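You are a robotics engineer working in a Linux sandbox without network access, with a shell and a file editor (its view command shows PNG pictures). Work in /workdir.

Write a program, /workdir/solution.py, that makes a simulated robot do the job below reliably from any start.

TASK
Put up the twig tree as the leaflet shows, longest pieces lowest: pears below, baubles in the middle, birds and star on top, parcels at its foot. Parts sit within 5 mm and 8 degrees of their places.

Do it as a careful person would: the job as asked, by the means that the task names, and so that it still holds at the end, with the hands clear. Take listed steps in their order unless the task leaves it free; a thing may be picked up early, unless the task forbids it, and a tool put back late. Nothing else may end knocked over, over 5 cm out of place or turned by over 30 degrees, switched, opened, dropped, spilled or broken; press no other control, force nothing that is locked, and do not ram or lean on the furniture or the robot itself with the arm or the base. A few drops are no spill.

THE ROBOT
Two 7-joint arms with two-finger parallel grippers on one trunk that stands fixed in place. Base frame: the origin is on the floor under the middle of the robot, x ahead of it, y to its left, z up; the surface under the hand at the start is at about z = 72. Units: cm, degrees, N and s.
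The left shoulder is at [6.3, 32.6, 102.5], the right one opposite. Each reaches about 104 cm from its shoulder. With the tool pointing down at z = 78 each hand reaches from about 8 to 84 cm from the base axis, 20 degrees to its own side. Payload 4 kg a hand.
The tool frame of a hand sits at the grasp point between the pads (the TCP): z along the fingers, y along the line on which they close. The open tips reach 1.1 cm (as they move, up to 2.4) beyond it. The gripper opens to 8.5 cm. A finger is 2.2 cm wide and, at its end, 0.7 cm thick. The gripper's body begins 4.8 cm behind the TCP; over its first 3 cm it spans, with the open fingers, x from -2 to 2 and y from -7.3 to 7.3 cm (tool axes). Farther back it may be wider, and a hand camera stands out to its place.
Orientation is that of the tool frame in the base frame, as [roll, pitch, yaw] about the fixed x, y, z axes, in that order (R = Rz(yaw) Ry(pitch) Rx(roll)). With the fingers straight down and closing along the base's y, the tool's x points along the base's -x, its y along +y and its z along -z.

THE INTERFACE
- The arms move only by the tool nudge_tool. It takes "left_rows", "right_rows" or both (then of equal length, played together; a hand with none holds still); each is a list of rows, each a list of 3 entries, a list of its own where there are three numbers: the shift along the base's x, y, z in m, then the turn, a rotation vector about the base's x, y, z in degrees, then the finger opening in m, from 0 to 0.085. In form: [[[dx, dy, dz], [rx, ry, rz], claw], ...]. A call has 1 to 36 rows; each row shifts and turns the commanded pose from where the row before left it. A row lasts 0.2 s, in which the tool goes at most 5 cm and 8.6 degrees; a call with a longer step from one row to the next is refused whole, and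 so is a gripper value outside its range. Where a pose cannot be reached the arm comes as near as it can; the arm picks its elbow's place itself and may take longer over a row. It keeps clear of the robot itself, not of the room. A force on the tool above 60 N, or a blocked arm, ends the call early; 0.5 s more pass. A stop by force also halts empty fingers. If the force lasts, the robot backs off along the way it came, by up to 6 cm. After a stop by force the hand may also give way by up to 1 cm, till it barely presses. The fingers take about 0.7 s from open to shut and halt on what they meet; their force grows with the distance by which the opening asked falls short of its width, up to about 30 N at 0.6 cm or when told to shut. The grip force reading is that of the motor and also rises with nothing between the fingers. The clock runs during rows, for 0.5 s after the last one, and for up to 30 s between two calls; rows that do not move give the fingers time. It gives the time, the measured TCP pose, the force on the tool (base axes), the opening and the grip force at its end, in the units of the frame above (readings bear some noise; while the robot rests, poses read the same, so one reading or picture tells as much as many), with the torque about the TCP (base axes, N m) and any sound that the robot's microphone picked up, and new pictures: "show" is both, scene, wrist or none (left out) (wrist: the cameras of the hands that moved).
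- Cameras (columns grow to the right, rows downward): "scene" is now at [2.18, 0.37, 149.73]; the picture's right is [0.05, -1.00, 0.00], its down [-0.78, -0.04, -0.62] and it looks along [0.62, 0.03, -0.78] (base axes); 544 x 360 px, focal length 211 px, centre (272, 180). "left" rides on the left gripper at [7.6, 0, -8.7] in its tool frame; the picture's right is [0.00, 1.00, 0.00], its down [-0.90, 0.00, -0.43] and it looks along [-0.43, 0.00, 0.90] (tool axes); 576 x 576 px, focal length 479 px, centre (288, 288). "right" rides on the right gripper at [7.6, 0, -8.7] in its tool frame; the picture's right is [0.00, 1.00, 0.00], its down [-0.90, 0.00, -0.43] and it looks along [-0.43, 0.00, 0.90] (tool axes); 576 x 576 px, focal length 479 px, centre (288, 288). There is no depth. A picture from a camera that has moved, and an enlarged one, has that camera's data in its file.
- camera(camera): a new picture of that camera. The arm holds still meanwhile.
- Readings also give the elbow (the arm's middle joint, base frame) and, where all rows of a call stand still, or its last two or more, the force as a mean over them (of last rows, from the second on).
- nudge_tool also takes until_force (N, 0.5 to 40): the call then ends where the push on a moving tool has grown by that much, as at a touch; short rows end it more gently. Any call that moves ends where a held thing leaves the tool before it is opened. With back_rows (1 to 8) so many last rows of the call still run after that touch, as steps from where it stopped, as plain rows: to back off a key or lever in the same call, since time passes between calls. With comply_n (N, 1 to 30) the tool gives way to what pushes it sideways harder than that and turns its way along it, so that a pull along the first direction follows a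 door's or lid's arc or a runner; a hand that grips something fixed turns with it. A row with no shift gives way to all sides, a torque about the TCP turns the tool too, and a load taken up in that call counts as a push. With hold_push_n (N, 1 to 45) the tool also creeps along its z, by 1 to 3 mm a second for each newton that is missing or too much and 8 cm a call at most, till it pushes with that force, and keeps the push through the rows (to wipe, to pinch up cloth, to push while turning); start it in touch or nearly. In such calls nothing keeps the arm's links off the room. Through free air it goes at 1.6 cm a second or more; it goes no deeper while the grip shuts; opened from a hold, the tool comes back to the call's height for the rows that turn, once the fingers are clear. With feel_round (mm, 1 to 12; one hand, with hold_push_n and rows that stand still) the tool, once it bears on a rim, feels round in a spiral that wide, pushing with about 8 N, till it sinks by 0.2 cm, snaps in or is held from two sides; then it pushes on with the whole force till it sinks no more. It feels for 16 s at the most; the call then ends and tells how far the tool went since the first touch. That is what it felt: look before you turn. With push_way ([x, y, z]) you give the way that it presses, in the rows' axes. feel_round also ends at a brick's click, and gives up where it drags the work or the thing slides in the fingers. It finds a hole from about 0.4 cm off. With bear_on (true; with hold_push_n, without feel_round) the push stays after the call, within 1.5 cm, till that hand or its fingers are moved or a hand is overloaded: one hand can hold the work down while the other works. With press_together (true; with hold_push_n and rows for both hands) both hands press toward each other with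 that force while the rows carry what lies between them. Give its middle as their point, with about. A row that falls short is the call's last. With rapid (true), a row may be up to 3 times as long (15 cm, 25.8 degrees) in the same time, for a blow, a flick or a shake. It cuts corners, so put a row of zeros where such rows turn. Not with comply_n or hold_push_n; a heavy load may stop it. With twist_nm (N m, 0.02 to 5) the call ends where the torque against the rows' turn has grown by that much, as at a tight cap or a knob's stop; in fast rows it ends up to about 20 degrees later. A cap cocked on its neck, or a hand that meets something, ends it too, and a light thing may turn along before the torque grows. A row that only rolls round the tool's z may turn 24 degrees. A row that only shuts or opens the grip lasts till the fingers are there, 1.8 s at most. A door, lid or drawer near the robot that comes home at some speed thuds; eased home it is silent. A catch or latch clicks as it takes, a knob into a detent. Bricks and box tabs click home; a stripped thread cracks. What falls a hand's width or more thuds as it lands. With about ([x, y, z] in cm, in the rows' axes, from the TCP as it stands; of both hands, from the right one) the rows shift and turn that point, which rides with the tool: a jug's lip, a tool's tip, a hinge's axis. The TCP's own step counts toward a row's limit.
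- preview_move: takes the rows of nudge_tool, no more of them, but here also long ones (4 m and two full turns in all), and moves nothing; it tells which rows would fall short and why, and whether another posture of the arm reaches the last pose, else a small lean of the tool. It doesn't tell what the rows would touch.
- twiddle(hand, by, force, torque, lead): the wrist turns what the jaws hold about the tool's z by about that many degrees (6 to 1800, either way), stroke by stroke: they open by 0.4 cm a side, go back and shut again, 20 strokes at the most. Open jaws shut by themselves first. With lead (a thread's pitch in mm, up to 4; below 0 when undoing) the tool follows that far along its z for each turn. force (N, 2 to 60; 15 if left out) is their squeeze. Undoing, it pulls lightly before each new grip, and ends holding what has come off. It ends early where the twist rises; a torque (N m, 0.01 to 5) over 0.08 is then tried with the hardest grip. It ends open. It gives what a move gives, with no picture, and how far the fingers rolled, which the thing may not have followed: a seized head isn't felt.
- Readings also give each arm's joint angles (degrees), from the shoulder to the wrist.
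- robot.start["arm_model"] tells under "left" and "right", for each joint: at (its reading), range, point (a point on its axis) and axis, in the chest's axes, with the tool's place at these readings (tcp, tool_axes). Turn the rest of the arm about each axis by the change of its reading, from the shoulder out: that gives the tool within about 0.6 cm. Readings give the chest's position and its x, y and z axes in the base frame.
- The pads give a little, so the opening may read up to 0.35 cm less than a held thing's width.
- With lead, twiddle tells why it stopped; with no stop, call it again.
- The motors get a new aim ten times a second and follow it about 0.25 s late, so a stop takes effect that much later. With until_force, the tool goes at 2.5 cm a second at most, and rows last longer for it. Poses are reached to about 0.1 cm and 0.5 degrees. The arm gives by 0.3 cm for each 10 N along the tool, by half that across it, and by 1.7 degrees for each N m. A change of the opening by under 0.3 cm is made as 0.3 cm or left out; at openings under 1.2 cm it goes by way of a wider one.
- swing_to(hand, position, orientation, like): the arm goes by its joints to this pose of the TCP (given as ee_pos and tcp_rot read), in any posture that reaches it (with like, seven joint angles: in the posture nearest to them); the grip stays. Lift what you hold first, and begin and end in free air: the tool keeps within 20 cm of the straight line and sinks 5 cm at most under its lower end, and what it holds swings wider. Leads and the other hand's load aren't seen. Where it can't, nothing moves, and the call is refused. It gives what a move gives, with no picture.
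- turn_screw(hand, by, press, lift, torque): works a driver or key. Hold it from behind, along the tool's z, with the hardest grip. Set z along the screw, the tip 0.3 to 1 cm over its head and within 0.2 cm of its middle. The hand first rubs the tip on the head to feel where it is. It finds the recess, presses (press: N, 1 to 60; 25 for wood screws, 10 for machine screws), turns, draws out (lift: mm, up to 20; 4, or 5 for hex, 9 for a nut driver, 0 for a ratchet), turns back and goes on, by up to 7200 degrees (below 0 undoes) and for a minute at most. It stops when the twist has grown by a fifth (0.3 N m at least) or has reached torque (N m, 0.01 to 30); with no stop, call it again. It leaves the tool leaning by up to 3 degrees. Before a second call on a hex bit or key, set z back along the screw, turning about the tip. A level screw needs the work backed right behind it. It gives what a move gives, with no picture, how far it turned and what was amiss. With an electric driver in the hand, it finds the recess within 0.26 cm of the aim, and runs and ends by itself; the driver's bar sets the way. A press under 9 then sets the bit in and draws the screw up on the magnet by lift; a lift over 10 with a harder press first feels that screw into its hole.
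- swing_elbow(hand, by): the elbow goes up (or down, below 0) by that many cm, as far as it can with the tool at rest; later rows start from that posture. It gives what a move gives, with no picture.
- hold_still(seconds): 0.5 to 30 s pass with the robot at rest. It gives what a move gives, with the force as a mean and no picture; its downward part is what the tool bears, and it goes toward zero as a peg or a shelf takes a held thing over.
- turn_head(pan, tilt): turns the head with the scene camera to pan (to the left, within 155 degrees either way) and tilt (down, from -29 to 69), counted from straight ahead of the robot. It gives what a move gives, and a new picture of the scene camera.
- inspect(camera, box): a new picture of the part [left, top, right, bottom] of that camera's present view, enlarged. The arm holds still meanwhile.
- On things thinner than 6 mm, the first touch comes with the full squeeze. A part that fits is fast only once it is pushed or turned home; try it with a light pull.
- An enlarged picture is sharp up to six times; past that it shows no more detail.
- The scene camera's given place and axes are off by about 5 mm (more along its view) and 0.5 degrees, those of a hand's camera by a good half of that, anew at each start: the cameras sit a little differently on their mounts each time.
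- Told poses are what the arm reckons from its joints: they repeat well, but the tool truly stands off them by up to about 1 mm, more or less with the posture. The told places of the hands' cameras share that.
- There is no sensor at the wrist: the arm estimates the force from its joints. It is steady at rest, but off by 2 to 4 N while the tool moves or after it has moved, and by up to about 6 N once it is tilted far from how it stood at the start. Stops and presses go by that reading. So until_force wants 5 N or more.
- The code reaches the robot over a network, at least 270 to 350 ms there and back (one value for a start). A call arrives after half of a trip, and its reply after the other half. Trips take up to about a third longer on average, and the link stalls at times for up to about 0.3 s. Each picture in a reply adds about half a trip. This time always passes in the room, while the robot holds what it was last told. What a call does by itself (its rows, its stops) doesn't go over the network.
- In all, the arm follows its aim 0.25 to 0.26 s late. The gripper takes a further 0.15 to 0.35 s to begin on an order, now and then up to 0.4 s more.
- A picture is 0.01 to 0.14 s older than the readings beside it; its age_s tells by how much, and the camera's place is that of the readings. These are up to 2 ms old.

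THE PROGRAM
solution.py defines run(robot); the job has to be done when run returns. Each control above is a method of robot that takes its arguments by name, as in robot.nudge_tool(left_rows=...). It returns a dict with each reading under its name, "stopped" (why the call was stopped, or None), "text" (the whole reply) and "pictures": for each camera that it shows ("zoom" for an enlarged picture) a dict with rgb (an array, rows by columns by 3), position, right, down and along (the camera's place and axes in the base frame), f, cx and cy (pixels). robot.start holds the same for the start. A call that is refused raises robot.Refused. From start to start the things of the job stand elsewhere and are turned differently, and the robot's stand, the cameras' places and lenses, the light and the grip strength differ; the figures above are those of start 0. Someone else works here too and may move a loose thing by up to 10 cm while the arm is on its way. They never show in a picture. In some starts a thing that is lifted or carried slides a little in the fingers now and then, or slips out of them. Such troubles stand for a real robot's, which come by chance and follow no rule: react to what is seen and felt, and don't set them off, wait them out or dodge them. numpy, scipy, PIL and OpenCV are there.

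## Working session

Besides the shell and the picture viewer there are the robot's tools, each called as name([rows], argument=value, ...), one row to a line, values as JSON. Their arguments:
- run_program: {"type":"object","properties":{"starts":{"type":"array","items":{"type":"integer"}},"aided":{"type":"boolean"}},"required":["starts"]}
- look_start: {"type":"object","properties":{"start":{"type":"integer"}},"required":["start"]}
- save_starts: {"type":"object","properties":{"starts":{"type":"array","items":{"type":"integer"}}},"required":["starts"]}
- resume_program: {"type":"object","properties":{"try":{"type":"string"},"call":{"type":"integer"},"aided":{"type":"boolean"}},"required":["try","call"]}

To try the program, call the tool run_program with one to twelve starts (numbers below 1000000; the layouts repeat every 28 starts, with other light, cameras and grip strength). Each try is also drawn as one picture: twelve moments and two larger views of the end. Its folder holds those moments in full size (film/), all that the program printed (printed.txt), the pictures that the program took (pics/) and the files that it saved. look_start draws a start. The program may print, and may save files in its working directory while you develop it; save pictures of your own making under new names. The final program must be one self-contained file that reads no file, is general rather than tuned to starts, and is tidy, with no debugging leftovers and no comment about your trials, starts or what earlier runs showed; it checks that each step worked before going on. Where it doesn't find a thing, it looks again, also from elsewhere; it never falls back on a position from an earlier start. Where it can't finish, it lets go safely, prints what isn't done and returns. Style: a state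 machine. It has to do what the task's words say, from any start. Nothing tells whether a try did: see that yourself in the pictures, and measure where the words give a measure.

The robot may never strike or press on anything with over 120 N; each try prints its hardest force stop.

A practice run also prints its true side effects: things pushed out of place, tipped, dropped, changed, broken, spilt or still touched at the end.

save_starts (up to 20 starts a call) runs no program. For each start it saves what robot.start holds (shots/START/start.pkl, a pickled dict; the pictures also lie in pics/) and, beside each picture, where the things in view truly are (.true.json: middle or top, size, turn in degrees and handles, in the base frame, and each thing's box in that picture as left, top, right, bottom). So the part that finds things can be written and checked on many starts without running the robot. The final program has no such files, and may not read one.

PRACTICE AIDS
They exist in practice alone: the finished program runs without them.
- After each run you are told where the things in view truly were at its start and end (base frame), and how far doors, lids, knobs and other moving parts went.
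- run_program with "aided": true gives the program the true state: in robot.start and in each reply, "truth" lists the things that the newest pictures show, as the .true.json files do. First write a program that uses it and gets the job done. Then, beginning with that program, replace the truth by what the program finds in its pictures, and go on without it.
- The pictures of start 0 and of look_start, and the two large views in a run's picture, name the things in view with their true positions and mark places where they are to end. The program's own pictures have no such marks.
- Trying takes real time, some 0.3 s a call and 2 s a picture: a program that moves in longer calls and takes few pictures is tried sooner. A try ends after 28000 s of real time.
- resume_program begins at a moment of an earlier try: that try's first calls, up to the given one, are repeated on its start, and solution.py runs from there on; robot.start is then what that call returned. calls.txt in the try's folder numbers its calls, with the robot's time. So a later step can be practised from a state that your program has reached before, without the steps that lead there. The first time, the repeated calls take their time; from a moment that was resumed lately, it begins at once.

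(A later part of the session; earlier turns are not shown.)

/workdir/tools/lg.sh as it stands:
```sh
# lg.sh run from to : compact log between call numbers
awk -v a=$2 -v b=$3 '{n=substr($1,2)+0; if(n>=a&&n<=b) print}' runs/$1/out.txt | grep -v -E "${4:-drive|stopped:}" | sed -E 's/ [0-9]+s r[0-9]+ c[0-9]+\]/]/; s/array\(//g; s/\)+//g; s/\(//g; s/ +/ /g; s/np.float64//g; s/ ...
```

```bash
cd /workdir && cat src/b_kit.py
```

```text
# ---------------------------------------------------------------------------
# The shapes of the kit and of the gripper. A part's origin is the face it is seated on, z is up.
# ---------------------------------------------------------------------------

TABLE, RACK_TOP = 72.0, 74.2
PLAIN, BARK, GOLD, WHITE, RED, BLUE, PURPLE, GREEN, WOOD, BLACK, STEEL, UNSEEN = range(12)
RECESSES = [(-4.8, -3.0), (0.0, -5.6), (4.8, -3.0)]


def peg(half, length):
    """A square peg with a chamfered end: its solid and its marks."""
    corners = square(half, 0.25 - length)
    solid = np.vstack([square(half, 0), corners, square(half - 0.11, -length)])
    return (solid, STEEL), [(c * [1, 1, 0], c, unit(c * [1, 1, 0])) for c in corners]


def base_shape():
    solids = [(lathe([(8.2, 0), (8.2, 1.4)], 48), PLAIN), (lathe([(8.1, 1.4), (8.1, 2.0)], 48), GREEN),
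              (lathe([(2.1, 2.0), (2.4, 3.8)], 32), WHITE), (lathe([(2.6, 3.8), (2.6, 5.2)], 32), WHITE)]
    marks = rim(ring(8.1, 2.0, 48)) + rim(ring(2.6, 5.2, 32)) + rim(square(0.52, 5.2))
    for x, y in RECESSES:
        solids.append((box((x - 1.2, y - 1.2, 1.4), (x + 1.2, y + 1.2, 1.9)), BLACK))
        marks += rim(square(1.27, 2.0, x, y))
    return Shape(solids, marks, blind=(4, 5, 6))


def rack_shape(half_length, half_width):
    top = np.array([[-1, -1, 1], [1, -1, 1], [1, 1, 1], [-1, 1, 1]]) * [half_length, half_width, RACK_TOP - TABLE]
    return Shape([(np.vstack([top, top * [1, 1, 0]]), WOOD)], rim(top))


def leaflet_shape():
    """The leaflet on its stand, its printed side toward -x, with the green plates of its lowest pictures."""
    face = np.array([[0, -21, 0.2], [0, 21, 0.2], [9, 21, 26.5], [9, -21, 26.5]])
    lean = turn(EY * 18.9)
    patches = (-15, 4.9, 1.9, 2.0), (-5, 2.4, 1.6, 0.5), (5, 2.0, 1.1, 0.4), (15, 2.0, 1.1, 0.4)
    plates = [(box((0, y - wide, up - high), (0.1, y + wide, up + high)) @ lean.T, GREEN)
              for y, up, wide, high in patches]
    stand = np.vstack([face, face * [-1, 1, 1] + 18.2 * EX])
    return Shape([(stand, PLAIN)] + plates, rim(face, -lean @ EX), blind=range(1, 5))


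def trunk_shape(height):
    end = np.array([2.0 * EX + 0.96 * bearing(a) for a in range(-90, 91, 30)])
    top = np.vstack([end, -end]) + height * EZ
    foot, creases = peg(0.5, 1.6)
    solids = [(np.vstack([top, top - 1.8 * EZ]), BARK), (lathe([(0.92, 0), (0.92, height - 1.8)], 12), BARK), foot]
    sockets = rim(square(0.52, height)) + rim(square(0.32, height, 2.0)) + rim(square(0.32, height, -2.0))
    return Shape(solids, rim(top) + sockets + creases)


def twig_bends(length):
    return np.array([[0, 0, 0.8], [0.39 * length, 0, 1.0], [0.8 * length, 0, 1.72], [length, 0, 2.7]])


def branch_shape(length):
    bends = twig_bends(length)
    foot, creases = peg(0.3, 1.8)
    solids = [(box((-0.7, -0.65, 0), (0.7, 0.65, 1.5), 0.2), BARK), foot,
              (lathe([(0.41, 2.6), (0.71, 3.3)], 16, length), GOLD),
              (lathe([(0.25, 3.3), (0.25, 4.15), (0.09, 4.4)], 10, length), GOLD)]
    solids += [(rod(a, b, 0.35, 0.35, 10), BARK) for a, b in zip(bends, bends[1:])]
    for fork, berry in ((bends[1], bends[1] + [1.3, 1.4, 0.5]), (bends[2], bends[2] + [1.27, -1.4, 0.5])):
        solids += [(rod(fork, berry, 0.16, 0.16, 6), BARK), (ball(berry, 0.26, 24), WHITE)]
    return Shape(solids, rim(ring(0.71, 3.3, 16, length)) + creases, frail=range(7, 11))


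def star_shape():
    foot, creases = peg(0.5, 1.6)
    solids = [foot, (lathe([(0.9, 0), (0.63, 0.5)], 16), GOLD),
              (lathe([(0.63, 0.5), (0.59, 2), (0.32, 4.2)], 16), GOLD)]
    for ray in range(0, 360, 72):
        corners = [(0, 0, 0.6), (ray - 36, 1.0, 0.5), (ray + 36, 1.0, 0.5), (ray, 2.2, 0.15)]
        solids.append(([5.2 * EZ + r * turn(EY * a) @ EZ + s * t * EY for a, r, t in corners for s in (-1, 1)], GOLD))
    return Shape(solids, creases)


def hollow_foot(radius):
    return rim(ring(radius, 0), -EZ) + rim(ring(0.5, 0), -EZ) + rim(ring(0.3, 0.25, 12), -EZ)


def pear_shape():
    return Shape([(lathe([(0.8, 0), (1.24, 0.4), (1.39, 1.0), (1.24, 1.6), (0.69, 2.5)]), GOLD),
                  (lathe([(0.69, 2.5), (0.55, 3.0), (0.3, 3.3)], 16), GOLD),
                  (lathe([(0.1, 3.3), (0.1, 3.8)], 6), BARK)], hollow_foot(0.8))


def bauble_shape():
    profile = [(0.75, 0), (1.15, 0.45), (1.31, 1.05), (1.14, 1.65), (0.84, 2.05), (0.44, 2.27), (0.05, 2.33)]
    return Shape([(lathe(profile), BLUE)], hollow_foot(0.75))


def bird_shape():
    tail = [(x, s * half, z + t) for x, z, half in ((-0.8, 1.45, 0.45), (-2.0, 2.25, 0.45))
            for s in (-1, 1) for t in (-0.15, 0.15)]
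    return Shape([(lathe([(0.77, 0), (1.03, 0.45), (1.06, 0.9), (1.03, 1.3), (0.86, 1.7), (0.42, 2.07)]), RED),
                  (ball((0.71, 0, 2.2), 0.6), RED), (tail, RED),
                  (rod(np.array([1.2, 0, 2.2]), np.array([1.78, 0, 2.2]), 0.2, 0.02, 6), GOLD)], hollow_foot(0.77))


def parcel_shape(paint):
    bow = [(ball(corner, 0.29, 20), GOLD) for corner in square(0.29, 2.4)]
    marks = rim(square(1.18, 2.4))
    for rot in (turn(EZ * a) for a in range(0, 360, 90)):
        for y in (-0.224, 0.224):
            marks += [(rot @ (0.6, y, 2.4), rot @ (1.2, y, 2.4), EZ),
                      (rot @ (1.2, y, 0), rot @ (1.2, y, 2.4), rot @ EX)]
    return Shape([(box((-1.2, -1.2, 0), (1.2, 1.2, 2.4), 0.04), paint)] + bow, marks)


def finger_tip(width):
    """How far the finger tips reach beyond the TCP at this opening."""
    return np.sqrt(5.66 ** 2 - (width / 2 - 0.6) ** 2) - 3.16


def finger_pair(width, corners):
    """Both fingers' copies of a solid, from (half breadth, out from the pad's face, back from the tip)."""
    return [([(e * x, s * (width / 2 + y), finger_tip(width) - z) for x, y, z in corners for e in (-1, 1)], BLACK)
            for s in (-1, 1)]


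def pads(width):
    edge = [(1.1, 3.75), (1.1, 0.5), (1.03, 0.25), (0.85, 0.07), (0.6, 0)]
    return finger_pair(width, [(x, y, z) for x, z in edge for y in (0, 0.66)])


def finger_shape(reading):
    """The empty fingers as their own camera sees them, at this reading of their opening."""
    width = reading + 0.03
    backing = [(0.69, y, z) for y, z in ((0.5, 3.75), (1.35, 3.75), (1.35, 1.13), (1.15, 0.64), (0.5, 0.64))]
    knuckle = [(1.9, y, z) for y in (-0.1, 3.2) for z in (3.3, 6.0)]
    return Shape(pads(width) + finger_pair(width, backing) + finger_pair(width, knuckle), blind=(4, 5))


@functools.cache
def gripper_shape(width):
    """The whole hand, a little ample behind the fingers."""
    backing = [(0.75, 0.6, 0.6), (0.75, 1.25, 0.6), (0.75, 1.45, 1.1), (1.45, 0.1, 3.75), (1.45, 3.3, 4.4),
               (1.45, 0.1, 5.0)]
    inward, outward, back = 0.6 - width / 2, 6.6 - 0.42 * width, finger_tip(width) + 9.3
    links = [(2.1, 0, 3.6), (2.1, 3.4, 4.4), (2.1, inward, back), (2.1, outward, back), (2.1, outward, back - 3.3)]
    palm = [(x, s * y, z) for x in (-2.1, 2.1) for s in (-1, 1) for y, z in ((2.3, -4.6), (4.4, -8), (4.4, -10.2))]
    body = [palm, lathe([(4.2, -9.9), (4.2, -20)], 10), box((3, -1.7, -13), (10.3, 1.7, -8.72)),
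            box((3, -5, -16.6), (8, 5, -13.2)), box((-5.6, -1.7, -12.3), (-2.5, 1.7, -7.6))]
    return Shape(pads(width) + finger_pair(width, backing) + finger_pair(width, links) + [(b, BLACK) for b in body])


def gripper(width):
    return gripper_shape(round(float(np.clip(width, 0, 8.5)), 1))


# ---------------------------------------------------------------------------
# The kinds of things, how each may be held, and the steps of the leaflet.
# ---------------------------------------------------------------------------

class Hold(NamedTuple):
    """The tool's pose in a thing's frame, the `spot` of the thing that lies between the pads, its width there,
    and the opening with which the fingers come and go. By a `firm` hold a part can be seated.
    A `flush` one is on flat faces, which the pads square up."""

    tool: np.ndarray
    spot: tuple
    width: float
    gape: float
    cost: float
    firm: bool
    flush: bool

    def seen_from(self, change):
        """The same hold in another frame."""
        return self._replace(tool=change @ self.tool, spot=tuple(apply(change, self.spot)))

    def found_at(self, tool):
        """The hold once the tool is known to be here on the thing. The spot moves along to the middle of the pads."""
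        middle, across = apply(tool, (0, 0, finger_tip(self.width) - 0.6)), tool[:3, 1]
        return self._replace(tool=tool, spot=tuple(middle + (self.spot - middle) @ across * across))

    def varied(self, rng):
        """A hold a little off this one. The closing pads will turn and push the thing into line."""
        tilt = pose(self.spot, turn(rng.normal(0, 7, 3))) @ pose(np.negative(self.spot))
        return self._replace(tool=tilt @ self.tool @ pose(rng.normal(0, (0.35, 0.15, 0.15))), firm=False, flush=False)

    def squared(self):
        """The tool's pose as the pads enforce it: the spot midway between them, and flat faces flat on them."""
        rot = self.tool[:3, :3]
        if self.flush:
            rot = turn(swing_between(rot[:, 1], np.round(rot[:, 1]))) @ rot
        return pose(self.spot - rot @ (apply(inv(self.tool), self.spot) * [1, 0, 1]), rot)


def lifted_clear(tools, width, gape, floor):
    """These tool poses, each slid along its pads till the hand stays above a floor."""
    points = np.unique(np.vstack([gripper(width).points, gripper(gape).points]), axis=0)
    ups = tools[..., 2, :3]
    lack = floor - tools[..., 2, 3] - (ups @ points.T - 0.7 * (points[:, 2] < -0.5)).min(-1)
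    slide = ups * [1, 0, 1] * (np.maximum(lack, 0) / np.maximum(1 - ups[..., 1] ** 2, 1e-3))[..., None]
    tools = tools.copy()
    tools[..., :3, 3] += (tools[..., :3, :3] @ slide[..., None])[..., 0]
    return tools


def cover(tools, spots, width):
    """How far inside the pads' outline these spots lie."""
    local = ((spots - tools[..., :3, 3])[..., None, :] @ tools[..., :3, :3])[..., 0, :]
    beyond = np.stack([np.abs(local[..., 0]) - 0.6, local[..., 2] + 0.5 - finger_tip(width)], -1)
    return 0.5 - np.linalg.norm(np.maximum(beyond, 0), axis=-1) - np.minimum(beyond.max(-1), 0)


def pinches(spot, axes, width, depth, cost=0.0, floor=-99.0, firm=True, flush=False):
    """Holds from all round that close along one of the axes, the tips `depth` past the spot but above the floor."""
    ways = [(axis, np.cross(axis, EZ if abs(axis[2]) < 0.9 else EY)) for axis in axes]
    tools = np.array([pose(spot, frame(turn(axis * swing) @ way, axis * flip))
                      for axis, way in ways for swing in range(0, 360, 15) for flip in (1, -1)])
    tools = tools @ pose((0, 0, depth - finger_tip(width)))
    return [Hold(tool, tuple(spot), width, width + play, cost + extra, firm, flush)
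            for play, extra in ((1.4, 0), (0.7, 1.2))
            for tool in lifted_clear(tools, width, width + play, floor) if cover(tool, spot, width) > 0.15]


def about(axis, start, step):
    """Closing axes that lie `step` degrees apart round an axis."""
    return [turn(unit(axis) * roll) @ start for roll in range(0, 180, step)]


def parcel_holds():
    by_the_sides = pinches((0, 0, 1.7), [EY], 2.4, 0.8, floor=0.9, flush=True)
    return by_the_sides + pinches((0, 0, 1.2), [EZ], 2.4, 0.6, 2.0, firm=False)


def stem_holds(heights, width):
    """Holds on the round stem of a trunk piece or of the star, and on its peg."""
    holds = [pinches((0, 0, z), about(EZ, EX, 30), width, 0.65, 2.0, floor=0.25) for z in heights]
    holds += [pinches((0, 0, heights[-1]), about(EZ, EX, 30), width, 0.65, 2.0, firm=False)]
    return sum(holds, []) + pinches((0, 0, -1.1), [EX, EY], 1.0, 0.6, 0.8, firm=False)


def trunk_holds(height):
    return pinches((0, 0, height - 0.8), [EY], 1.92, 0.8, flush=True) + stem_holds(np.arange(0.6, height - 2.5), 1.84)


def star_holds():
    return pinches((0, 0, 4.4), [EY], 1.2, 2.0) + pinches((0, 0, 5.88), [EX], 4.18, 0.9, 1.0) + stem_holds([1.5], 1.2)


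def branch_holds(length):
    bends = twig_bends(length)
    holds = pinches((0, 0, 0.85), [EY], 1.3, 0.6, floor=0.28, flush=True)
    holds += pinches((0, 0, -1.1), [EX, EY], 0.6, 0.6, 0.7, firm=False)
    for a, b, cost in zip(bends, bends[1:], (1.5, 0.5, 1.0)):
        holds += pinches((a + b) / 2, about(b - a, EY, 15), 0.7, 0.65, cost, firm=False)
    return holds + pinches((length, 0, 3.3), about(EZ, EY, 30), 1.42, 0.5, 3.0, firm=False)


def ornament_holds(height, width, skews=(0,)):
    return sum((pinches((0, 0, height), [bearing(90 + skew, lean)], width, 0.7, abs(skew) / 20 + abs(lean) / 5)
                for skew in skews for lean in (0, -10, 10)), [])


class Kind:
    """A sort of thing. `anchor` is (point, paint, width) of a lump to find it by; `folds` is how often it
    repeats in a turn about z (0: it is round); a `flat` one always stands on the table."""

    def __init__(self, name, shape, anchor, holds=(), folds=1, flat=False):
        self.name, self.shape, self.folds, self.flat, self._holds = name, shape, folds, flat, holds
        self.anchor = (np.array(anchor[0], float),) + anchor[1:]
        self.twins = np.array([yawed(360 * k / (folds or 12)) for k in range(folds or 12)])
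        probes, paints = [], []
        for points, paint in ((shape.solids[k], shape.paints[k]) for k in shape.firm if shape.paints[k] != PLAIN):
            skin = Shape([(points, paint)]).skin(0.4)
            spread = farthest(skin, int(np.clip(4 * np.linalg.norm(np.ptp(points, axis=0)), 2, 40)))
            probes += list(spread + 0.2 * unit((points.mean(0) - spread) / np.ptp(points, axis=0) ** 2))
            paints += [paint] * len(spread)
        self.probes, self.probe_paints = np.array(probes, np.float32), np.array(paints)

    def holds(self):
        """The holds in which the hand touches the thing with its pads alone."""
        return [hold for hold in self._holds
                if gripper(hold.width + 0.2).heights(apply(inv(hold.tool), self.shape.skin(0.4))).min() > 0.02]

    def firm_holds(self):
        return [hold for hold in self.holds if hold.firm]

    def rests(self):
        """Turns in which it rests steadily on the table: on its foot, or else on the sides that let it lie lowest."""
        points, solids = self.shape.points, self.shape.solids
        if points[:, 2].min() > -0.01:
            return [np.eye(4)]
        middle = np.average([solid.mean(0) for solid in solids], 0, [ConvexHull(solid).volume for solid in solids])
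        faces, downs = ConvexHull(points - middle).equations, []
        for *down, height in faces[np.argsort(-faces[:, 3])]:
            steady = (faces[:, :3] @ down * -height + faces[:, 3]).max() < 1e-3
            if steady and all(angle(down, other) > 40 for other in downs):
                downs.append(down)
        return [pose(rot=turn(swing_between(down, -EZ))) for down in downs[:4]]

    def apart(self, a, b):
        """How far two poses of this kind differ, in cm at the worst point."""
        probes = self.probes[::4]
        return min(np.linalg.norm(apply(a @ twin, probes) - apply(b, probes), axis=1).max() for twin in self.twins)

    def like(self, place, model):
        """Of the poses that look the same as this one, that which is turned most like the model."""
        if not self.folds:
            return pose(place[:3, 3], frame(place[:3, 2], model[:3, 1]))
        return min(place @ self.twins, key=lambda twin: gap(twin, model)[1])


TRUNK_HEIGHTS = {"long": 6.4, "medium": 5.0, "short": 3.6}
BRANCH_LENGTHS = {"long": 7.9, "medium": 6.0, "short": 4.1}
BASE = Kind("base", base_shape(), ((0, 0, 4.5), WHITE, 3.5),
            pinches((0, 0, 4.5), about(EZ, EX, 15), 5.2, 1.2), flat=True)
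RACKS = [Kind("trunk holder", rack_shape(13.5, 3), ((0, 0, 1.8), WOOD, 4), folds=2, flat=True),
         Kind("branch rack", rack_shape(11.5, 4), ((0, 0, 1.8), WOOD, 4), folds=2, flat=True)]
LEAFLET = Kind("leaflet", leaflet_shape(), ((1.6, -15, 4.6), GREEN, 2.5), flat=True)
PARCELS = [Kind(f"{name} parcel", parcel_shape(paint), ((0, 0, 1.2), paint, 2), parcel_holds(), 4)
           for name, paint in (("red", RED), ("white", WHITE), ("purple", PURPLE))]
TRUNKS = [Kind(f"{name} trunk piece", trunk_shape(height), ((0, 0, height - 0.9), BARK, 1.5), trunk_holds(height), 2)
          for name, height in TRUNK_HEIGHTS.items()]
BRANCHES = [Kind(f"{name} branch", branch_shape(length), ((length, 0, 3.3), GOLD, 0.9), branch_holds(length))
            for name, length in BRANCH_LENGTHS.items()]
STAR = Kind("star", star_shape(), ((0, 0, 5.2), GOLD, 1.5), star_holds(), 2)
ORNAMENTS = [Kind("pear", pear_shape(), ((0, 0, 1.3), GOLD, 1.8), ornament_holds(1.0, 2.76), 0),
             Kind("bauble", bauble_shape(), ((0, 0, 1.1), BLUE, 1.8), ornament_holds(1.05, 2.6), 0),
             Kind("bird", bird_shape(), ((0, 0, 1.2), RED, 1.6), ornament_holds(1.0, 2.1, (0, -25, 25)))]


class Step:
    """A place for a part, `offset` from the part of its parent step; the joint is `depth` deep.
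    Steps of the same stage may be taken in any order. `part` is the thing that sits there."""

    def __init__(self, stage, kind, parent=None, offset=None, depth=0.0):
        self.stage, self.kind, self.parent, self.offset, self.depth = stage, kind, parent, offset, depth
        self.part, self.sound = None, True

    @property
    def place(self):
        return levelled((self.parent.part.pose if self.parent.part else self.parent.place) @ self.offset)

    def takes(self, place):
        """Whether a part at this pose sits in its place. A round ornament whose middle is right is on its spike."""
        middle = pose(self.kind.shape.centre * EZ)
        off, askew = gap(self.kind.like(place, self.place) @ middle, self.place @ middle)
        return off < 0.42 and (askew < 7.5 or not self.kind.folds)


def leaflet_steps():
    """The base, the parcels, three levels of trunk and branches, the star, and then the ornaments."""
    trunk, offset = Step(1, BASE), pose((0, 0, 5.2))
    steps = [trunk] + [Step(2, kind, trunk, pose((x, y, 1.4)), 0.6) for kind, (x, y) in zip(PARCELS, RECESSES)]
    for level, (height, length) in enumerate(zip(TRUNK_HEIGHTS.values(), BRANCH_LENGTHS.values())):
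        trunk, offset = Step(3 + 2 * level, TRUNKS[level], trunk, offset, 1.6), yawed(90, (0, 0, height))
        steps.append(trunk)
        for yaw in (0, 180):
            branch = Step(4 + 2 * level, BRANCHES[level], trunk, yawed(yaw) @ pose((2, 0, height)), 1.8)
            steps += [branch, Step(10 + level, ORNAMENTS[level], branch, pose((length, 0, 3.3)), 1.1)]
    steps.append(Step(9, STAR, trunk, pose((0, 0, TRUNK_HEIGHTS["short"])), 1.6))
    return sorted(steps, key=lambda step: step.stage)
```

```bash
cd /workdir && bash tools/lg.sh 018_start46 784 811 'stopped:|drive' | cut -c1-200; bash tools/lg.sh 018_start46 926 1026 'stopped:|drive|INSPECT .* True' | cut -c1-200 | grep -v "loc .*\(parcel\|trunk piece\|branch\|star\|pear\) v[0-9:./ v]*\[[^|]*$" | head -50
```

```text
[784] loc 0.1s | base v332:0.80/264 v334:0.79/245 v333:0.85/194 [-.00 -.07 -.04 -0.1 -0.1 -0.2]
[784] loc 0.1s | red parcel v333:0.92/187 v332:0.84/193 v334:0.91/197 [.04 -.07 .02 -1.4 0.9 -0.1]
[784] INSPECT red parcel True [0.04 -0.07 0.02 -1.44 0.88 -0.09]
[784] loc 0.1s | white parcel v334:0.76/33 v333:0.84/43 v332:0.82/191 [-.12 -.06 -.01 -0.4 1.4 0.3]
[784] INSPECT white parcel True [-0.12 -0.06 -0.01 -0.38 1.42 0.26]
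[784] loc 0.1s | purple parcel v332:0.84/180 v334:0.94/189 v333:0.88/190 [-.06 -.02 .01 -1.0 0.4 -0.2]
[784] INSPECT purple parcel True [-0.06 -0.02 0.01 -0.99 0.45 -0.23]
[784] loc 0.1s | long trunk piece v334:0.84/93 v333:0.79/96 v332:0.80/59 [-.01 .04 .02 0.2 0.0 0.3]
[784] INSPECT long trunk piece True [-0.01 0.04 0.02 0.16 0.05 0.25]
[784] loc 0.1s | long branch v332:0.88/72 v334:0.81/81 v333:0.74/72 [.12 -.00 -.02 0.4 1.1 0.0]
[784] INSPECT long branch True [0.12 -0. -0.02 0.44 1.12 0.01]
[784] loc 0.1s | long branch v333:0.83/92 v334:0.89/77 v332:0.90/58 [.13 .04 -.04 0.0 0.9 -0.6]
[784] INSPECT long branch True [0.13 0.04 -0.04 0. 0.91 -0.62]
[784] loc 0.1s | medium trunk piece v334:0.69/67 v332:0.76/65 v333:0.65/72 [-.02 .01 -.02 0.4 0.3 0.1]
[784] INSPECT medium trunk piece True [-0.02 0.01 -0.02 0.44 0.28 0.09]
[784] loc 0.1s | medium branch v334:0.81/86 v333:0.83/98 v332:0.76/71 [.08 -.01 .03 0.3 1.4 0.0]
[784] INSPECT medium branch True [0.08 -0.01 0.03 0.29 1.42 0.03]
[784] loc 0.1s | medium branch v332:0.72/113 v334:0.66/50 v333:0.80/49 [.14 .01 -.01 -0.1 0.9 -0.3]
[784] INSPECT medium branch True [0.14 0.01 -0.01 -0.1 0.86 -0.33]
[784] loc 0.9s | short trunk piece v332:0.60/85 v334:0.73/104 v333:0.68/103 [-.00 .01 -.00 -0.5 -0.2 -0.4]
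[784] INSPECT short trunk piece True [-0. 0.01 -0. -0.53 -0.24 -0.43]
[784] loc 0.1s | short branch v333:0.78/125 v334:0.88/129 v332:0.80/118 [.12 .01 .01 0.5 1.1 0.3]
[784] INSPECT short branch True [0.12 0.01 0.01 0.49 1.14 0.26]
[784] loc 0.1s | short branch v332:0.85/105 v334:0.74/117 v333:0.80/116 [.09 .01 .03 0.1 1.4 0.7]
[784] INSPECT short branch True [0.09 0.01 0.03 0.13 1.36 0.68]
[784] loc 0.0s | star v332:0.94/63 v334:0.92/96 v333:0.92/88 [.00 .01 .01 0.2 -0.0 -0.2]
[784] INSPECT star True [0. 0.01 0.01 0.23 -0.04 -0.19]
[784] loc 0.0s | pear v332:0.70/87 v334:0.82/91 v333:0.63/82 [.08 -.01 .01 -0.3 1.6 0.2]
[784] INSPECT pear True [0.08 -0.01 0.01 -0.36 1.57 0. ]
[784] loc 0.0s | pear v333:0.67/89 v334:0.73/80 v332:0.79/63 [.10 .09 -.01 0.0 -0.1 0.0]
[784] INSPECT pear True [0.1 0.09 -0.01 0.03 -0.08 0. ]
[784] loc 0.1s | base v332:0.80/266 v334:0.80/248 v333:0.85/194 [.00 -.00 -.00 -0.0 -0.0 0.1]
[784] loc 0.0s | branch rack v334:0.91/128 v332:0.95/161 v333:0.91/147 [.16 .04 .16 -0.2 -0.0 0.1]
[784] loc 0.0s | bauble v332:0.69/44 [.02 .09 -.00 -0.0 0.0 -1.4]
[784] == CHOOSE bauble
[784] options [0.2, 0.2, 0.2, 0.2]
[784] == PICK_UP bauble
[784] pick bauble [79.62 -30.85 71.98] 0.2 right 2.6 4.0 [0.17 -0.19 -0.97]
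[789] loc 0.0s | bauble v335:0.87/100 [-.05 .04 -.09 -0.1 -0.0 2.9]
[791] grip right bauble 2.6 2.48 [-1. -1.6 0.9]
[792] == CARRY bauble
[792] == SEAT bauble
[794] loc 0.1s | bauble v336:0.74/85 [.03 -.02 .13 -2.2 -0.0 -0.2] | medium branch v336:0.84/109 [-.02 -.01 .08 -0.3 0.5 -0.1]
[796] loc 0.1s | bauble v337:0.71/84 [.03 .07 -.18 -1.4 -1.4 -2.4] | medium branch v337:0.84/80 [-.01 -.01 .09 0.1 0.4 0.1]
[796] hover [0.02 0.07 -0.31 -1.76 -1.54 -0.08]
[798] loc 0.0s | bauble v338:0.78/85 [.04 -.10 .06 -3.7 -1.5 -0.7] | medium branch v338:0.86/87 [-.03 -.02 .06 0.1 0.3 -0.1]
[798] hover [-0.02 -0.05 0.02 -3.4 -1.42 -0.07]
[800] loc 0.1s | bauble v339:0.78/85 [.05 -.06 .08 -0.9 -1.9 -0.9] | medium branch v339:0.86/90 [-.01 .00 .08 -0.0 0.5 -0.1]
[800] hover [0.07 -0.11 0.09 -1.18 -1.78 0.01]
[801] push None [-0.04 0.07 -0.1 0.35 0.29 -0. ] [-0.6 1.4 0.8]
[802] loc 0.1s | bauble v340:0.85/84 [-.00 .09 -.11 0.8 0.0 -0.7] | medium branch v340:0.80/59 [-.05 -.00 .05 0.0 0.2 0.0]
[805] loc 0.0s | bauble v341:0.83/88 [.05 .03 .23 0.8 -0.6 -0.5] | medium branch v341:0.85/95 [.01 -.00 .00 0.1 0.2 0.2]
[805] hover [0. 0.02 0.24 0.83 -0.87 -0.25]
[806] push None [0.02 -0.01 -0.08 -0.39 0.23 0.06] [-0.9 0.4 1.1]
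[807] loc 0.0s | bauble v342:0.84/85 [.03 .05 -.06 -0.1 -1.3 0.0] | medium branch v342:0.82/59 [-.02 .01 .02 -0.0 0.1 -0.6]
[810] == VERIFY bauble
[810] loc 0.0s | bauble v343:0.72/99 [-.03 .10 -.33 -1.1 -1.1 0.3] | medium branch v343:0.83/75 [-.00 .01 .02 0.2 0.1 0.4]
[810] SITS bauble [0.03 0.14 -0.49 -1.56 -2.3 -0.03]
[810] !! TROUBLE the bauble is not where it was 
[810] == RECOVER bauble
[811] == INSPECT bauble
[926] == CHOOSE bauble
[926] == CARRY bauble
[926] == SEAT bauble
[931] hover [0.02 -0.04 0.01 1.34 0.9 -0.18]
[932] push None [-0.02 0.07 -0.02 -0.04 0.14 -0.13] [0.2 0.5 4.3]
[936] == VERIFY bauble
[936] SITS bauble [-0.01 0.13 -0.03 0.76 -0.48 0. ]
[936] !! TROUBLE the bauble is not where it was 
[936] == RECOVER bauble
[937] == INSPECT bauble
[948] loc 0.1s | base v393:0.76/234 v391:0.81/295 v392:0.74/220 [.02 .00 .03 0.0 -0.0 -0.1]
[948] loc 0.0s | bauble v391:0.84/78 v392:0.76/44 v393:0.78/36 [-.06 -.00 -.01 0.2 0.1 0.1]
[948] loc 0.1s | base v393:0.77/234 v391:0.81/294 v392:0.75/223 [.00 .00 -.00 0.0 -0.0 -0.0]
[948] loc 0.0s | branch rack v391:0.92/167 v393:0.86/136 v392:0.86/154 [-.00 -.01 -.01 -0.0 0.0 0.0]
[948] loc 0.3s | bauble v392:0.34/79 v393:0.41/85 v391:0.27/25 [.13 -1.25 .05 -0.0 -0.0 -1.1]
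[948] found ['bauble', 0.84, [57.38, -1.24, 74.17]] of 1
[948] == CHOOSE bauble
[948] options [3.1]
[948] == PICK_UP bauble
[948] pick bauble [57.38 -1.24 74.2 ] 3.1 right 2.6 4.0 [-0.48 0.52 -0.71]
[950] loc 0.0s | bauble v394:0.84/100 [-.17 .04 -.11 0.0 0.0 0.6]
[952] grip right bauble 2.6 2.55 [-0.7 1.3 0.6]
[953] == CARRY bauble
[953] == SEAT bauble
[965] hover [0.08 0.01 0.02 -1.52 -1.84 -0.22]
[966] push None [0.03 0.01 -0.12 -0.05 -0.28 -0.17] [-0.6 -1.5 2.1]
[972] == VERIFY bauble
[972] SITS bauble [-0.03 0.05 -0.01 0.85 -0.99 0.01]
[972] == CHOOSE bauble
[972] options [0.2, 0.2, 0.4, 0.4]
[972] == PICK_UP bird
[972] pick bird [59.33 -39.93 72. ] 0.2 right 2.1 3.5 [-0.16 0.21 -0.97]
[974] loc 0.0s | bird v402:0.85/84 [.00 .06 -.03 0.0 0.0 1.6]
[976] grip right bird 2.1 2.06 [-0.2 0.5 1. ]
[977] == CARRY bird
[977] == SEAT bird
[984] hover [0.12 0.02 0.11 1.09 0.66 -0.34]
[985] push None [-0.01 -0.03 -0.02 -0.37 0.04 0.17] [0.1 -0.2 2.2]
[991] == VERIFY bird
[991] SITS bird [-0.03 -0.1 -0. -0.52 1.09 0.1 ]
[991] == CHOOSE bird
[991] options [0.4]
[991] == PICK_UP bird
[991] pick bird [58.31 -32.84 71.97] 0.4 right 2.1 3.5 [0.01 0.26 -0.97]
[993] loc 0.0s | bird v410:0.89/94 [-.11 .01 -.02 -0.0 -0.0 -1.1]
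[995] grip right bird 2.1 2.06 [-1. 0. 2.7]
[996] == CARRY bird
[996] == SEAT bird
[1004] hover [0.29 0.02 0.26 0.53 -1.68 0.93]
[1007] hover [0.01 0.06 0. 0.76 -0.32 0.12]
```

```bash
cd /workdir && cat src/g_scene.py src/h_plan.py; sed -n 98,146p src/i_work.py
```

```text
# ---------------------------------------------------------------------------
# What is known about the table.
# ---------------------------------------------------------------------------

PARTS = [step.kind for step in leaflet_steps()[1:]]
UNSURVEYED = np.array(list(itertools.product(range(28, 108, 4), (-SPAN, SPAN), range(74, 102, 4))), float)
UNSEARCHED = np.array(list(itertools.product(range(28, 108, 4), range(-SPAN, SPAN, 4), [80])), float)


class Thing:
    """A thing: its kind, its pose, and how well the pictures bear that out. While it is held, its pose is stale."""

    def __init__(self, kind, place, merit=0.0, upright=False):
        self.kind, self.pose, self.merit, self.upright = kind, place, merit, upright

    @property
    def solid(self):
        return self.kind.shape, self.pose

    @property
    def centre(self):
        return apply(self.pose, self.kind.shape.centre)

    @property
    def cloud(self):
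        spacing, pad = (1.4, 0.6) if self.kind is LEAFLET else (0.7, 0.05) if self.kind.flat else (0.45, 0.05)
        return apply(self.pose, self.kind.shape.skin(spacing)), pad

    def overlaps(self, other):
        """Whether the two cannot both be there. A peg may be in a socket, and a part some way in the base."""
        def within(a, b):
            inside = b.kind.shape.heights(apply(inv(b.pose) @ a.pose, a.kind.probes)) < 0
            return (inside & (a.kind.probe_paints != STEEL)).mean() > (0.4 if b.kind is BASE else 0.2)

        near = np.linalg.norm(self.centre - other.centre) < self.kind.shape.radius + other.kind.shape.radius
        return near and (within(self, other) or within(other, self))

    def settle(self):
        """Sets it on the table top, or down into the holder, if it seems to be about there."""
        above = apply(self.pose, self.kind.shape.firm_points)[:, 2].min() - TABLE
        if self.upright and abs(self.pose[2, 3] - RACK_TOP) < 0.25:
            self.pose = shifted(self.pose, (RACK_TOP - self.pose[2, 3]) * EZ)
        elif above < 0.3:
            self.pose = shifted(self.pose, -above * EZ)


class Scene:
    """The things that rest on the table, and the steps with the parts that have been seated."""

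    def __init__(self):
        self.table, self.things, self.steps = None, [], leaflet_steps()

    @property
    def base(self):
        return self.steps[0].part

    @property
    def tree(self):
        return [step.part for step in self.steps if step.part]

    @property
    def loose(self):
        return [thing for thing in self.things if not thing.kind.flat and thing not in self.tree]

    def add(self, things):
        for thing in things:
            thing.settle()
            self.things.append(thing)
            if thing.kind is BASE:
                self.steps[0].part = thing

    def open_steps(self):
        """The steps that may be taken next."""
        waiting = [step for step in self.steps if not step.part]
        return [step for step in waiting if step.stage == waiting[0].stage]

    def claim(self):
        """Counts the parts that are found to sit in a place as seated there."""
        for step, part in itertools.product(self.steps[1:], self.loose):
            if not step.part and step.parent.part and part.kind is step.kind and step.takes(part.pose):
                step.part, step.sound = part, True

    def holds_for(self, thing):
        """The holds to pick a thing up by. One that is in a joint of the tree would jam if drawn out by its far end."""
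        in_joint = any(step.parent.part and gap(step.place, thing.pose)[0] < 2 for step in self.steps[1:])
        return thing.kind.firm_holds if in_joint else thing.kind.holds

    def solids(self, without=()):
        return [thing.solid for thing in self.things if thing not in without]

    def clutter(self, without=(), more=()):
        unknown = [(UNSURVEYED, 0.0)] + [(UNSEARCHED, 2.0)] * (self.table is None)
        return Clutter([thing.cloud for thing in self.things if thing not in without] + unknown + list(more))

    def clouds_to_come(self, stage):
        """The parts that are not yet on the tree, but will be before this stage is over."""
        return [Thing(step.kind, step.place).cloud for step in self.steps if not step.part and step.stage <= stage]

    def move_tree(self, motion):
        for part in self.tree:
            part.pose = motion @ part.pose
# ---------------------------------------------------------------------------
# Choosing holds, meeting places, viewpoints and free spots. Costs are in no unit; inf means "not possible".
# ---------------------------------------------------------------------------

STANDOFF, LIFT, BASE_RADIUS = 7.0, 4.5, 8.2


def ranked(costs, surcharge, limit=6000):
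    """Yields (cost, index), the cheapest first. The slow surcharge is worked out only where it may matter."""
    waiting = []
    for k in np.argsort(costs)[:min(limit, np.isfinite(costs).sum())]:
        while waiting and waiting[0][0] <= costs[k]:
            yield heapq.heappop(waiting)
        total = costs[k] + surcharge(k)
        if np.isfinite(total):
            heapq.heappush(waiting, (total, k))
    yield from sorted(waiting)


def shortfall(room, least, plenty, weight):
    """The cost of having less than plenty of room."""
    return np.where(room < least, np.inf, weight * np.maximum(plenty - room, 0) / (plenty - least))


def poise(arm, tools):
    """The cost of the arm's posture at these poses and a little way back from them."""
    ease = np.minimum(arm.ease(tools), arm.ease(backed(tools, STANDOFF)))
    tilt = np.degrees(np.arccos(np.clip(-tools[..., 2, 2], -1, 1)))
    across = arm.side * backed(tools, WRIST_TO_TCP / 2)[..., 1, 3]
    return shortfall(ease, 1, 18, 2.0) + (tilt / 50) ** 2 + shortfall(across, -42, -12, 1.5)


def arm_crowding(arm, tools, clutter):
    return shortfall(min(clutter.arm_room(arm.spine(tool)) for tool in tools), 1.5, 4, 1.0)


class Berths:
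    """How an arm can have its hand on a thing in a given place, by each of some holds."""

    def __init__(self, arm, kind, place, holds, clutter, dislike):
        self.arm, self.kind, self.place, self.holds, self.clutter, self._best = arm, kind, place, holds, clutter, {}
        self.tools = place @ kind.twins @ np.array([hold.tool for hold in holds])[:, None]
        self.costs = np.zeros(self.tools.shape[:2])
        sizes = np.array([(hold.width, hold.gape) for hold in holds])
        spots = (place @ kind.twins @ np.array([(*hold.spot, 1) for hold in holds])[:, None, :, None])[..., :3, 0]
        for size in np.unique(sizes, axis=0):
            group = (sizes == size).all(1)
            self.tools[group] = lifted_clear(self.tools[group], *size, TABLE + 0.15)
            self.costs[group] = shortfall(cover(self.tools[group], spots[group], size[0]), 0.12, 0.6, 2.0)
        possible = np.isfinite(self.costs)
        self.costs[possible] += poise(arm, self.tools[possible]) + dislike(arm, self.tools[possible])
        self.bounds = self.costs.min(1)

    def crowding(self, tool, hold):
        cost, hand = 0.0, gripper(hold.gape)
        for passed, weight in ((tool, 0.8), (backed(tool, 1), 1.0), (backed(tool, 3), 0.5),
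                               (shifted(tool, LIFT / 2 * EZ), 0.5), (shifted(tool, LIFT * EZ), 0.5),
                               (backed(tool, STANDOFF), 0.5)):
            cost += shortfall(self.clutter.room(hand, passed, table=False), 0.12, 0.8, weight)
            if np.isinf(cost):
                return cost
        return cost + arm_crowding(self.arm, [tool, backed(tool, STANDOFF)], self.clutter)

    def best(self, k):
        """The least cost for a hold, and the hold as it then is in the place's frame."""
        if k not in self._best:
            options = ranked(self.costs[k], lambda twin: self.crowding(self.tools[k, twin], self.holds[k]))
            cost, twin = next(options, (np.inf, 0))
            hold = self.holds[k].seen_from(self.kind.twins[twin])
            self._best[k] = cost, hold._replace(tool=inv(self.place) @ self.tools[k, twin])
        return self._best[k]


def good_holds(*berths):
    """Yields (cost, index) of the holds that serve at all of these berths, the best first."""
    def surcharge(k):
        extra = 0.0
        for berth in berths:
            extra += berth.best(k)[0] - berth.bounds[k] if np.isfinite(extra) else 0
        return extra

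    return ranked(sum(berth.bounds for berth in berths) + [hold.cost for hold in berths[0].holds], surcharge)


class Pick(NamedTuple):
    cost: float
    arm: Arm = None
    thing: Thing = None
    hold: Hold = None


class Exchange(NamedTuple):
    """A hand-over: the holds of the giver and of the taker, and the thing's pose as they meet."""

    cost: float
    given: Hold = None
    taken: Hold = None
    place: np.ndarray = None


NO_PICK = Pick(np.inf)


def cheapest(options):
    return min(options, key=lambda option: option.cost, default=NO_PICK)


def off_line(points, a, b):
    """How far these points lie from the stretch between a and b, seen from above."""
    points, a, b = points[..., :2], a[:2], b[:2]
    along = np.clip((points - a) @ (b - a) / max((b - a) @ (b - a), 1e-9), 0, 1)
    return np.linalg.norm(points - a - along[..., None] * (b - a), axis=-1)


class Planner:
    """Weighs the ways to do things in a scene. It dislikes the hand poses that have led to trouble."""

    def __init__(self, scene, arms):
        self.scene, self.arms, self.failed = scene, arms, []

    def dislike(self, arm, tools):
        cost = np.zeros(tools.shape[:-2])
        for failed_arm, tool in self.failed:
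            if failed_arm is arm:
                near = np.linalg.norm(tools[..., :3, 3] - tool[:3, 3], axis=-1) < 8
                cost += 1.5 * near * ((tools[..., :3, :3] * tool[:3, :3]).sum((-1, -2)) > 2.8)
        return cost

    def berths(self, arm, kind, place, holds, clutter):
        return Berths(arm, kind, place, holds, clutter, self.dislike)

    def picks(self, arm, thing, holds, clutter, *further):
        """Yields the ways to pick a thing up by holds that also serve at the further berths."""
        start = self.berths(arm, thing.kind, thing.pose, holds, clutter)
        for cost, k in good_holds(start, *further):
            yield Pick(cost, arm, thing, start.best(k)[1])

    def best_pick(self, thing, holds, clutter):
        return cheapest(next(self.picks(arm, thing, holds, clutter), NO_PICK) for arm in self.arms if holds)

    def any_pick(self, thing, more=(), without=()):
        """The best way to pick a thing up, were `more` clouds there and the things `without` gone."""
        return self.best_pick(thing, self.scene.holds_for(thing), self.scene.clutter([thing, *without], more))

    def hemming(self, part):
        """The loose things near a part, the nearest first, that have to go before it can be picked up."""
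        apart = {thing: cdist(thing.cloud[0], part.cloud[0]).min() for thing in self.scene.loose if thing is not part}
        near = sorted((thing for thing in apart if apart[thing] < 9), key=apart.get)
        groups = (near[:k + 1] for k in range(len(near)))
        return next((group for group in groups if np.isfinite(self.any_pick(part, without=group).cost)), [])

    def makeshift_pick(self, thing):
        """For a thing in a tight spot: the best of many holds that differ a little from the usual ones from above."""
        ups = [(hold, thing.pose[2, :3] @ hold.tool[:3, :3]) for hold in self.scene.holds_for(thing)]
        usual = [hold for hold, up in ups if up[2] < -0.4 and abs(up[1]) < 0.5]
        rng = np.random.default_rng(len(self.failed))
        holds = [hold.varied(rng) for hold in itertools.islice(itertools.cycle(usual), 15000)]
        return self.best_pick(thing, holds, self.scene.clutter())

    def pick_for(self, thing, step, more=()):
        """The best way to pick a thing up for a step: to seat it with the same hand, or else to hand it over."""
        kind, clutter = thing.kind, self.scene.clutter([thing], more)
        seats = {arm: self.berths(arm, kind, step.place, kind.firm_holds, clutter) for arm in self.arms}
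        options = [next(self.picks(arm, thing, kind.firm_holds, clutter, seats[arm]), NO_PICK) for arm in self.arms]
        for arm in self.arms:
            if cheapest(options).cost > 5:
                picks = itertools.islice(self.picks(arm, thing, self.scene.holds_for(thing), clutter), 60)
                found = self.exchange(arm, kind, [pick.hold._replace(cost=pick.cost) for pick in picks],
                                      seats[arm.other], clutter)
                options.append(Pick(found.cost + 1, arm, thing, found.given))
        return cheapest(options)

    def berth(self, arm, place):
        """The cost of bringing what the arm holds to a place, and its hold as it then is in that place's frame."""
        return self.berths(arm, arm.load.kind, place, [arm.hold], self.scene.clutter()).best(0)

    def handing(self, arm, step):
        """The best way to hand what the arm holds to the other, for a step."""
        clutter = self.scene.clutter()
        seat = self.berths(arm.other, step.kind, step.place, step.kind.firm_holds, clutter)
        return self.exchange(arm, step.kind, [arm.hold._replace(cost=0)], seat, clutter)

    def exchange(self, giver, kind, givens, seat, clutter):
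        """The best hand-over from one of the given holds to one that serves at the seat."""
        @functools.cache
        def giving_hand(k):
            return Clutter([(apply(givens[k].tool, gripper(givens[k].width + 0.6).skin(0.6)), 0.0)], free=True)

        def closeness(index):
            k, taken = pairs[index]
            rooms = (giving_hand(k).room(gripper(taken.gape), backed(taken.tool, by)) for by in (0, 2, 4))
            return shortfall(min(rooms), 0.2, 0.8, 1.5)

        takens = [seat.holds[k].seen_from(twin)._replace(cost=cost)
                  for cost, k in itertools.islice(good_holds(seat), 80 if givens else 0) for twin in kind.twins]
        pairs = [(k, taken) for k, given in enumerate(givens) for taken in takens
                 if given.tool[:3, 2] @ taken.tool[:3, 2] < 0.45]
        costs = np.array([givens[k].cost + taken.cost for k, taken in pairs])
        options = [Exchange(np.inf)]
        for cost, index in itertools.islice(ranked(costs, closeness, 500), 10):
            given, taken = givens[pairs[index][0]], pairs[index][1]
            extra, place = self.meeting(giver, given, taken, clutter)
            options.append(Exchange(cost + extra / 2, given, taken, place))
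            if extra < 3:
                break
        return cheapest(options)

    def meeting(self, giver, given, taken, clutter):
        """The cost and the pose of the best place for a thing between two hands with these holds."""
        def crowding(k):
            spines = [arm.spine(tools[k]) for arm, tools, _ in hands]
            cost = shortfall(cdist(*spines).min(), 16, 22, 1.0)
            for arm, tools, hold in hands:
                passed = [tools[k], backed(tools[k], STANDOFF)]
                cost += arm_crowding(arm, passed, clutter)
                cost += shortfall(min(clutter.room(gripper(hold.gape), tool) for tool in passed), 2.9, 3, 0)
            return cost

        spots = np.random.default_rng(0).uniform((36, -25, 86), (58, 25, 104), (6000, 3))
        giving = np.tile(np.eye(4), (len(spots), 1, 1))
        giving[:, :3, :3], giving[:, :3, 3] = all_turns(len(spots)), spots
        giving = giving[giving[:, 1, 2] * giver.side < 0]
        hands = [(giver, giving, given), (giver.other, giving @ inv(given.tool) @ taken.tool, taken)]
        costs = sum(poise(arm, tools) + self.dislike(arm, tools) for arm, tools, _ in hands)
        costs += 0.04 * (giving[:, 2, 3] - 86) + shortfall(hands[1][1][:, 1, 2] * giver.side, 0, 0.3, 0.5)
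        cost, k = next(ranked(costs, crowding, 200), (np.inf, 0))
        return cost, giving[k] @ inv(given.tool)

    def viewpoints(self, arm, points, eyes, costs):
        """Yields the tool's poses that show these points, above the fingers, from one of the eyes; the best first."""
        def surcharge(k):
            cost = shortfall(clutter.room(gripper(arm.width), tools[k]), 2.0, 3.0, 1.0)
            cost += arm_crowding(arm, [tools[k]], clutter)
            if np.isinf(cost):
                return cost
            return cost + shortfall(1 - hidden_from(cameras[k, :3, 3], points, solids).mean(), 0.3, 1.0, 4.0)

        clutter = self.scene.clutter(more=arm.other.clouds())
        solids = self.scene.solids() + arm.other.masks()
        rolls = np.array([yawed(roll) @ pose(rot=turn(EX * -8)) for roll in range(0, 360, 30)])
        cameras = np.array([pose(eye, frame(points.mean(0) - eye, EZ + 0.01 * EX)) for eye in eyes])
        cameras = (cameras[:, None] @ rolls).reshape(-1, 4, 4)
        tools = cameras @ inv(CAMERA)
        costs = np.repeat(costs, len(rolls)) + shortfall(arm.ease(tools), 6, 25, 1.5) + self.dislike(arm, tools)
        costs += 0.01 * np.linalg.norm(tools[:, :3, 3] - arm.tool[:3, 3], axis=1)
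        costs += 0.15 * (3 - (tools[:, :3, :3] * arm.tool[:3, :3]).sum((1, 2)))
        return (tools[k] for _, k in ranked(costs, surcharge, 500))

    def in_the_way(self, site):
        """The things that the base would run into on its way to a site."""
        start = self.scene.base.pose[:3, 3]
        found = []
        for thing in self.scene.things:
            points = thing.cloud[0]
            passed, now = off_line(points, start, site), off_line(points, start, start)
            if thing not in self.scene.tree and ((passed < BASE_RADIUS + 1) & (passed < now - 0.1)).any():
                found.append(thing)
        return found

    def site(self, stuck):
        """Where to build: within easy reach of both arms, and with little to clear away. `stuck` parts must stay."""
        def clearing(k):
            things = self.in_the_way(sites[k])
            if any(thing.kind.flat or thing in stuck for thing in things):
                return np.inf
            near = [thing for thing in self.scene.things if thing not in things + self.scene.tree
                    and off_line(thing.cloud[0], sites[k], sites[k]).min() < BASE_RADIUS + 3]
            return len(things) + 0.4 * len(near)

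        moves = np.array([(x, y, 0) for x in range(-26, 1, 2) for y in range(-16, 17, 2)], float)
        sites = self.scene.base.pose[:3, 3] + moves
        reach = np.max([np.linalg.norm(sites[:, :2] - arm.shoulder[:2], axis=1) for arm in self.arms], axis=0)
        costs = 0.45 * np.maximum(reach - 62, 0) + moves.any(1) + 0.03 * np.linalg.norm(moves, axis=1)
        costs[moves.any(1) & (sites[:, 0] < 44)] = np.inf
        return sites[next(ranked(costs, clearing))[1]]

    def haul(self, site):
        """The best hold to draw the base to a site by. Far out, the arm bears its weight only with the hand slanted."""
        base, clutter = self.scene.base, self.scene.clutter(self.scene.tree)
        options = []
        for arm in self.arms:
            wrists = [apply(base.pose @ hold.tool, (0, 0, -WRIST_TO_TCP)) for hold in BASE.holds]
            strains = np.maximum(np.linalg.norm(wrists - arm.shoulder, axis=1) - 52, 0) / 6
            holds = [hold._replace(cost=hold.cost + strain) for hold, strain in zip(BASE.holds, strains)]
            way = [self.berths(arm, BASE, shifted(base.pose, share * (site - base.pose[:3, 3])), holds, clutter)
                   for share in (0.33, 0.67, 1.0)]
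            options.append(next(self.picks(arm, base, holds, clutter, *way), NO_PICK))
        return cheapest(options)

    def free_spots(self, arm, site):
        """Yields free spots on the table for what the arm holds, well apart; the handiest first."""
        scene, radius = self.scene, arm.load.kind.shape.radius
        spots = np.array([(x, y, TABLE) for x in range(34, 69, 2) for y in range(-50, 51, 2)], float)
        others = np.vstack([thing.cloud[0][::3, :2] for thing in scene.things])
        free = np.minimum(cdist(spots[:, :2], others).min(1), table_margin(scene.table, spots) - 4) - radius
        aside = off_line(spots, scene.base.pose[:3, 3], site) - BASE_RADIUS - radius
        costs = shortfall(free, 1.5, 5, 2.0) + shortfall(aside, 3, 10, 1.5)
        costs += shortfall(spots[:, 1] * arm.side, -30, 10, 1.3)
        costs += 0.08 * np.abs(spots[:, 0] - 46) + 0.01 * np.linalg.norm(spots - arm.load.centre, axis=1)
        while np.isfinite(costs.min()):
            spot = spots[costs.argmin()]
            yield spot
            costs[np.linalg.norm(spots - spot, axis=1) < 12] = np.inf

    def resting_place(self, arm, site):
        """The hold and the place on the table for what the arm holds: a steady one from where it will be easy to use,
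        or else one with the hand straight down."""
        def laid(rest, spot):
            place = shifted(rest, -apply(rest, kind.shape.centre))
            return shifted(place, spot + (0.03 - apply(place, kind.shape.points)[:, 2].min()) * EZ)

        def later_cost(place):
            return min((self.pick_for(Thing(kind, place), step, to_come).cost for step in steps), default=0)

        kind = arm.load.kind
        steps = [step for step in self.scene.steps if step.kind is kind and not step.part]
        to_come = self.scene.clouds_to_come(steps[0].stage - 1) if steps else []
        for rests in (kind.rests + [arm.load.pose] * (not arm.load.upright), [pose(rot=DOWN) @ inv(arm.hold.tool)]):
            best = (np.inf, None, None)
            for spot in itertools.islice(self.free_spots(arm, site), 4):
                places = [laid(yawed(yaw) @ rest, spot) for rest in rests for yaw in range(0, 360, 30)]
                options = sorted((self.berth(arm, place) + (place,) for place in places), key=lambda option: option[0])
                for cost, hold, place in options[:14]:
                    if np.isfinite(cost) and best[0] > 4:
                        total = cost / 3 + min(later_cost(place), 50)
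                        best = (total, hold, place) if total < best[0] else best
                if best[0] < 9:
                    break
            if best[1]:
                return best[1:]
        raise Trouble(f"there is no free place for the {kind.name}")
                 + 2 * (bearing(azimuth, elevation) @ across) ** 2 for distance, azimuth, elevation in sides]
        for tool in itertools.islice(self.planner.viewpoints(arm, points, eyes, costs), 0, 40, 3):
            route = self.route(arm, tool, tries=22)
            if route:
                self.aim = arm, tool
                self.drive(arm, route)
                return True
        return False

    def views_around(self, centre, distance=28, elevations=(65, 50, 80, 35)):
        """Pictures of a place from four sides, by the empty hands that get there."""
        views, points = [], centre + np.vstack([square(3, 0), square(7, 0)])
        for side in (135, 45, -45, -135):
            azimuths = side + np.arange(-30, 31, 15)
            for arm in sorted(self.arms, key=lambda arm: -arm.side * (centre[1] + 0.15 * side)):
                if not arm.load and self.view_from(arm, points, (distance, distance + 7), azimuths, elevations):
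                    views.append(arm.picture())
                    break
        return views

    def survey_views(self, round_):
        """Pictures of the whole table, each round from other places."""
        views, nudge = [], np.array([(0, 0, 0), (5, -7, -3), (-3, 5, 2)][round_ % 3])
        for arm in self.arms:
            self.park(arm.other)
            for k, x in enumerate((36, 48, 60, 70)):
                for y in (46, 28, 10)[::-1 if k % 2 else 1]:
                    lean = turn(EY * -(15 if x + nudge[0] > 62 else 0))
                    stations = (pose(nudge * [1, arm.side, 1] + (x, y * arm.side, z), lean @ DOWN) for z in (100, 107))
                    clutter = self.scene.clutter()
                    routes = (self.route(arm, s, tries=12) for s in stations if clutter.hand_room(arm, s) > 2)
                    route = next(filter(None, routes), None)
                    if route:
                        self.drive(arm, route)
                        views.append(arm.picture())
        return views

    def confirm(self, thing, views, slack=None):
        """Fits a resting thing anew. Tells whether it is there, or None if the views show too little of it."""
        slack = slack or ((0.4, 0.4, 0.06, 0.3, 0.3, 8) if thing.upright else (0.4, 0.4, 0.08, 4, 4, 8))
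        body = Body(*thing.solid, best_views(views, *thing.solid, 4), slack)
        locate([body], self.scene.solids([thing]))
        if body.seen < GLIMPSE:
            return None
        if body.score > CONFIRMED:
            thing.pose = thing.kind.like(body.pose, thing.pose)
        return body.score > CONFIRMED

    def take_stock(self, views, low, high, top=82, least=LIKELY):
```

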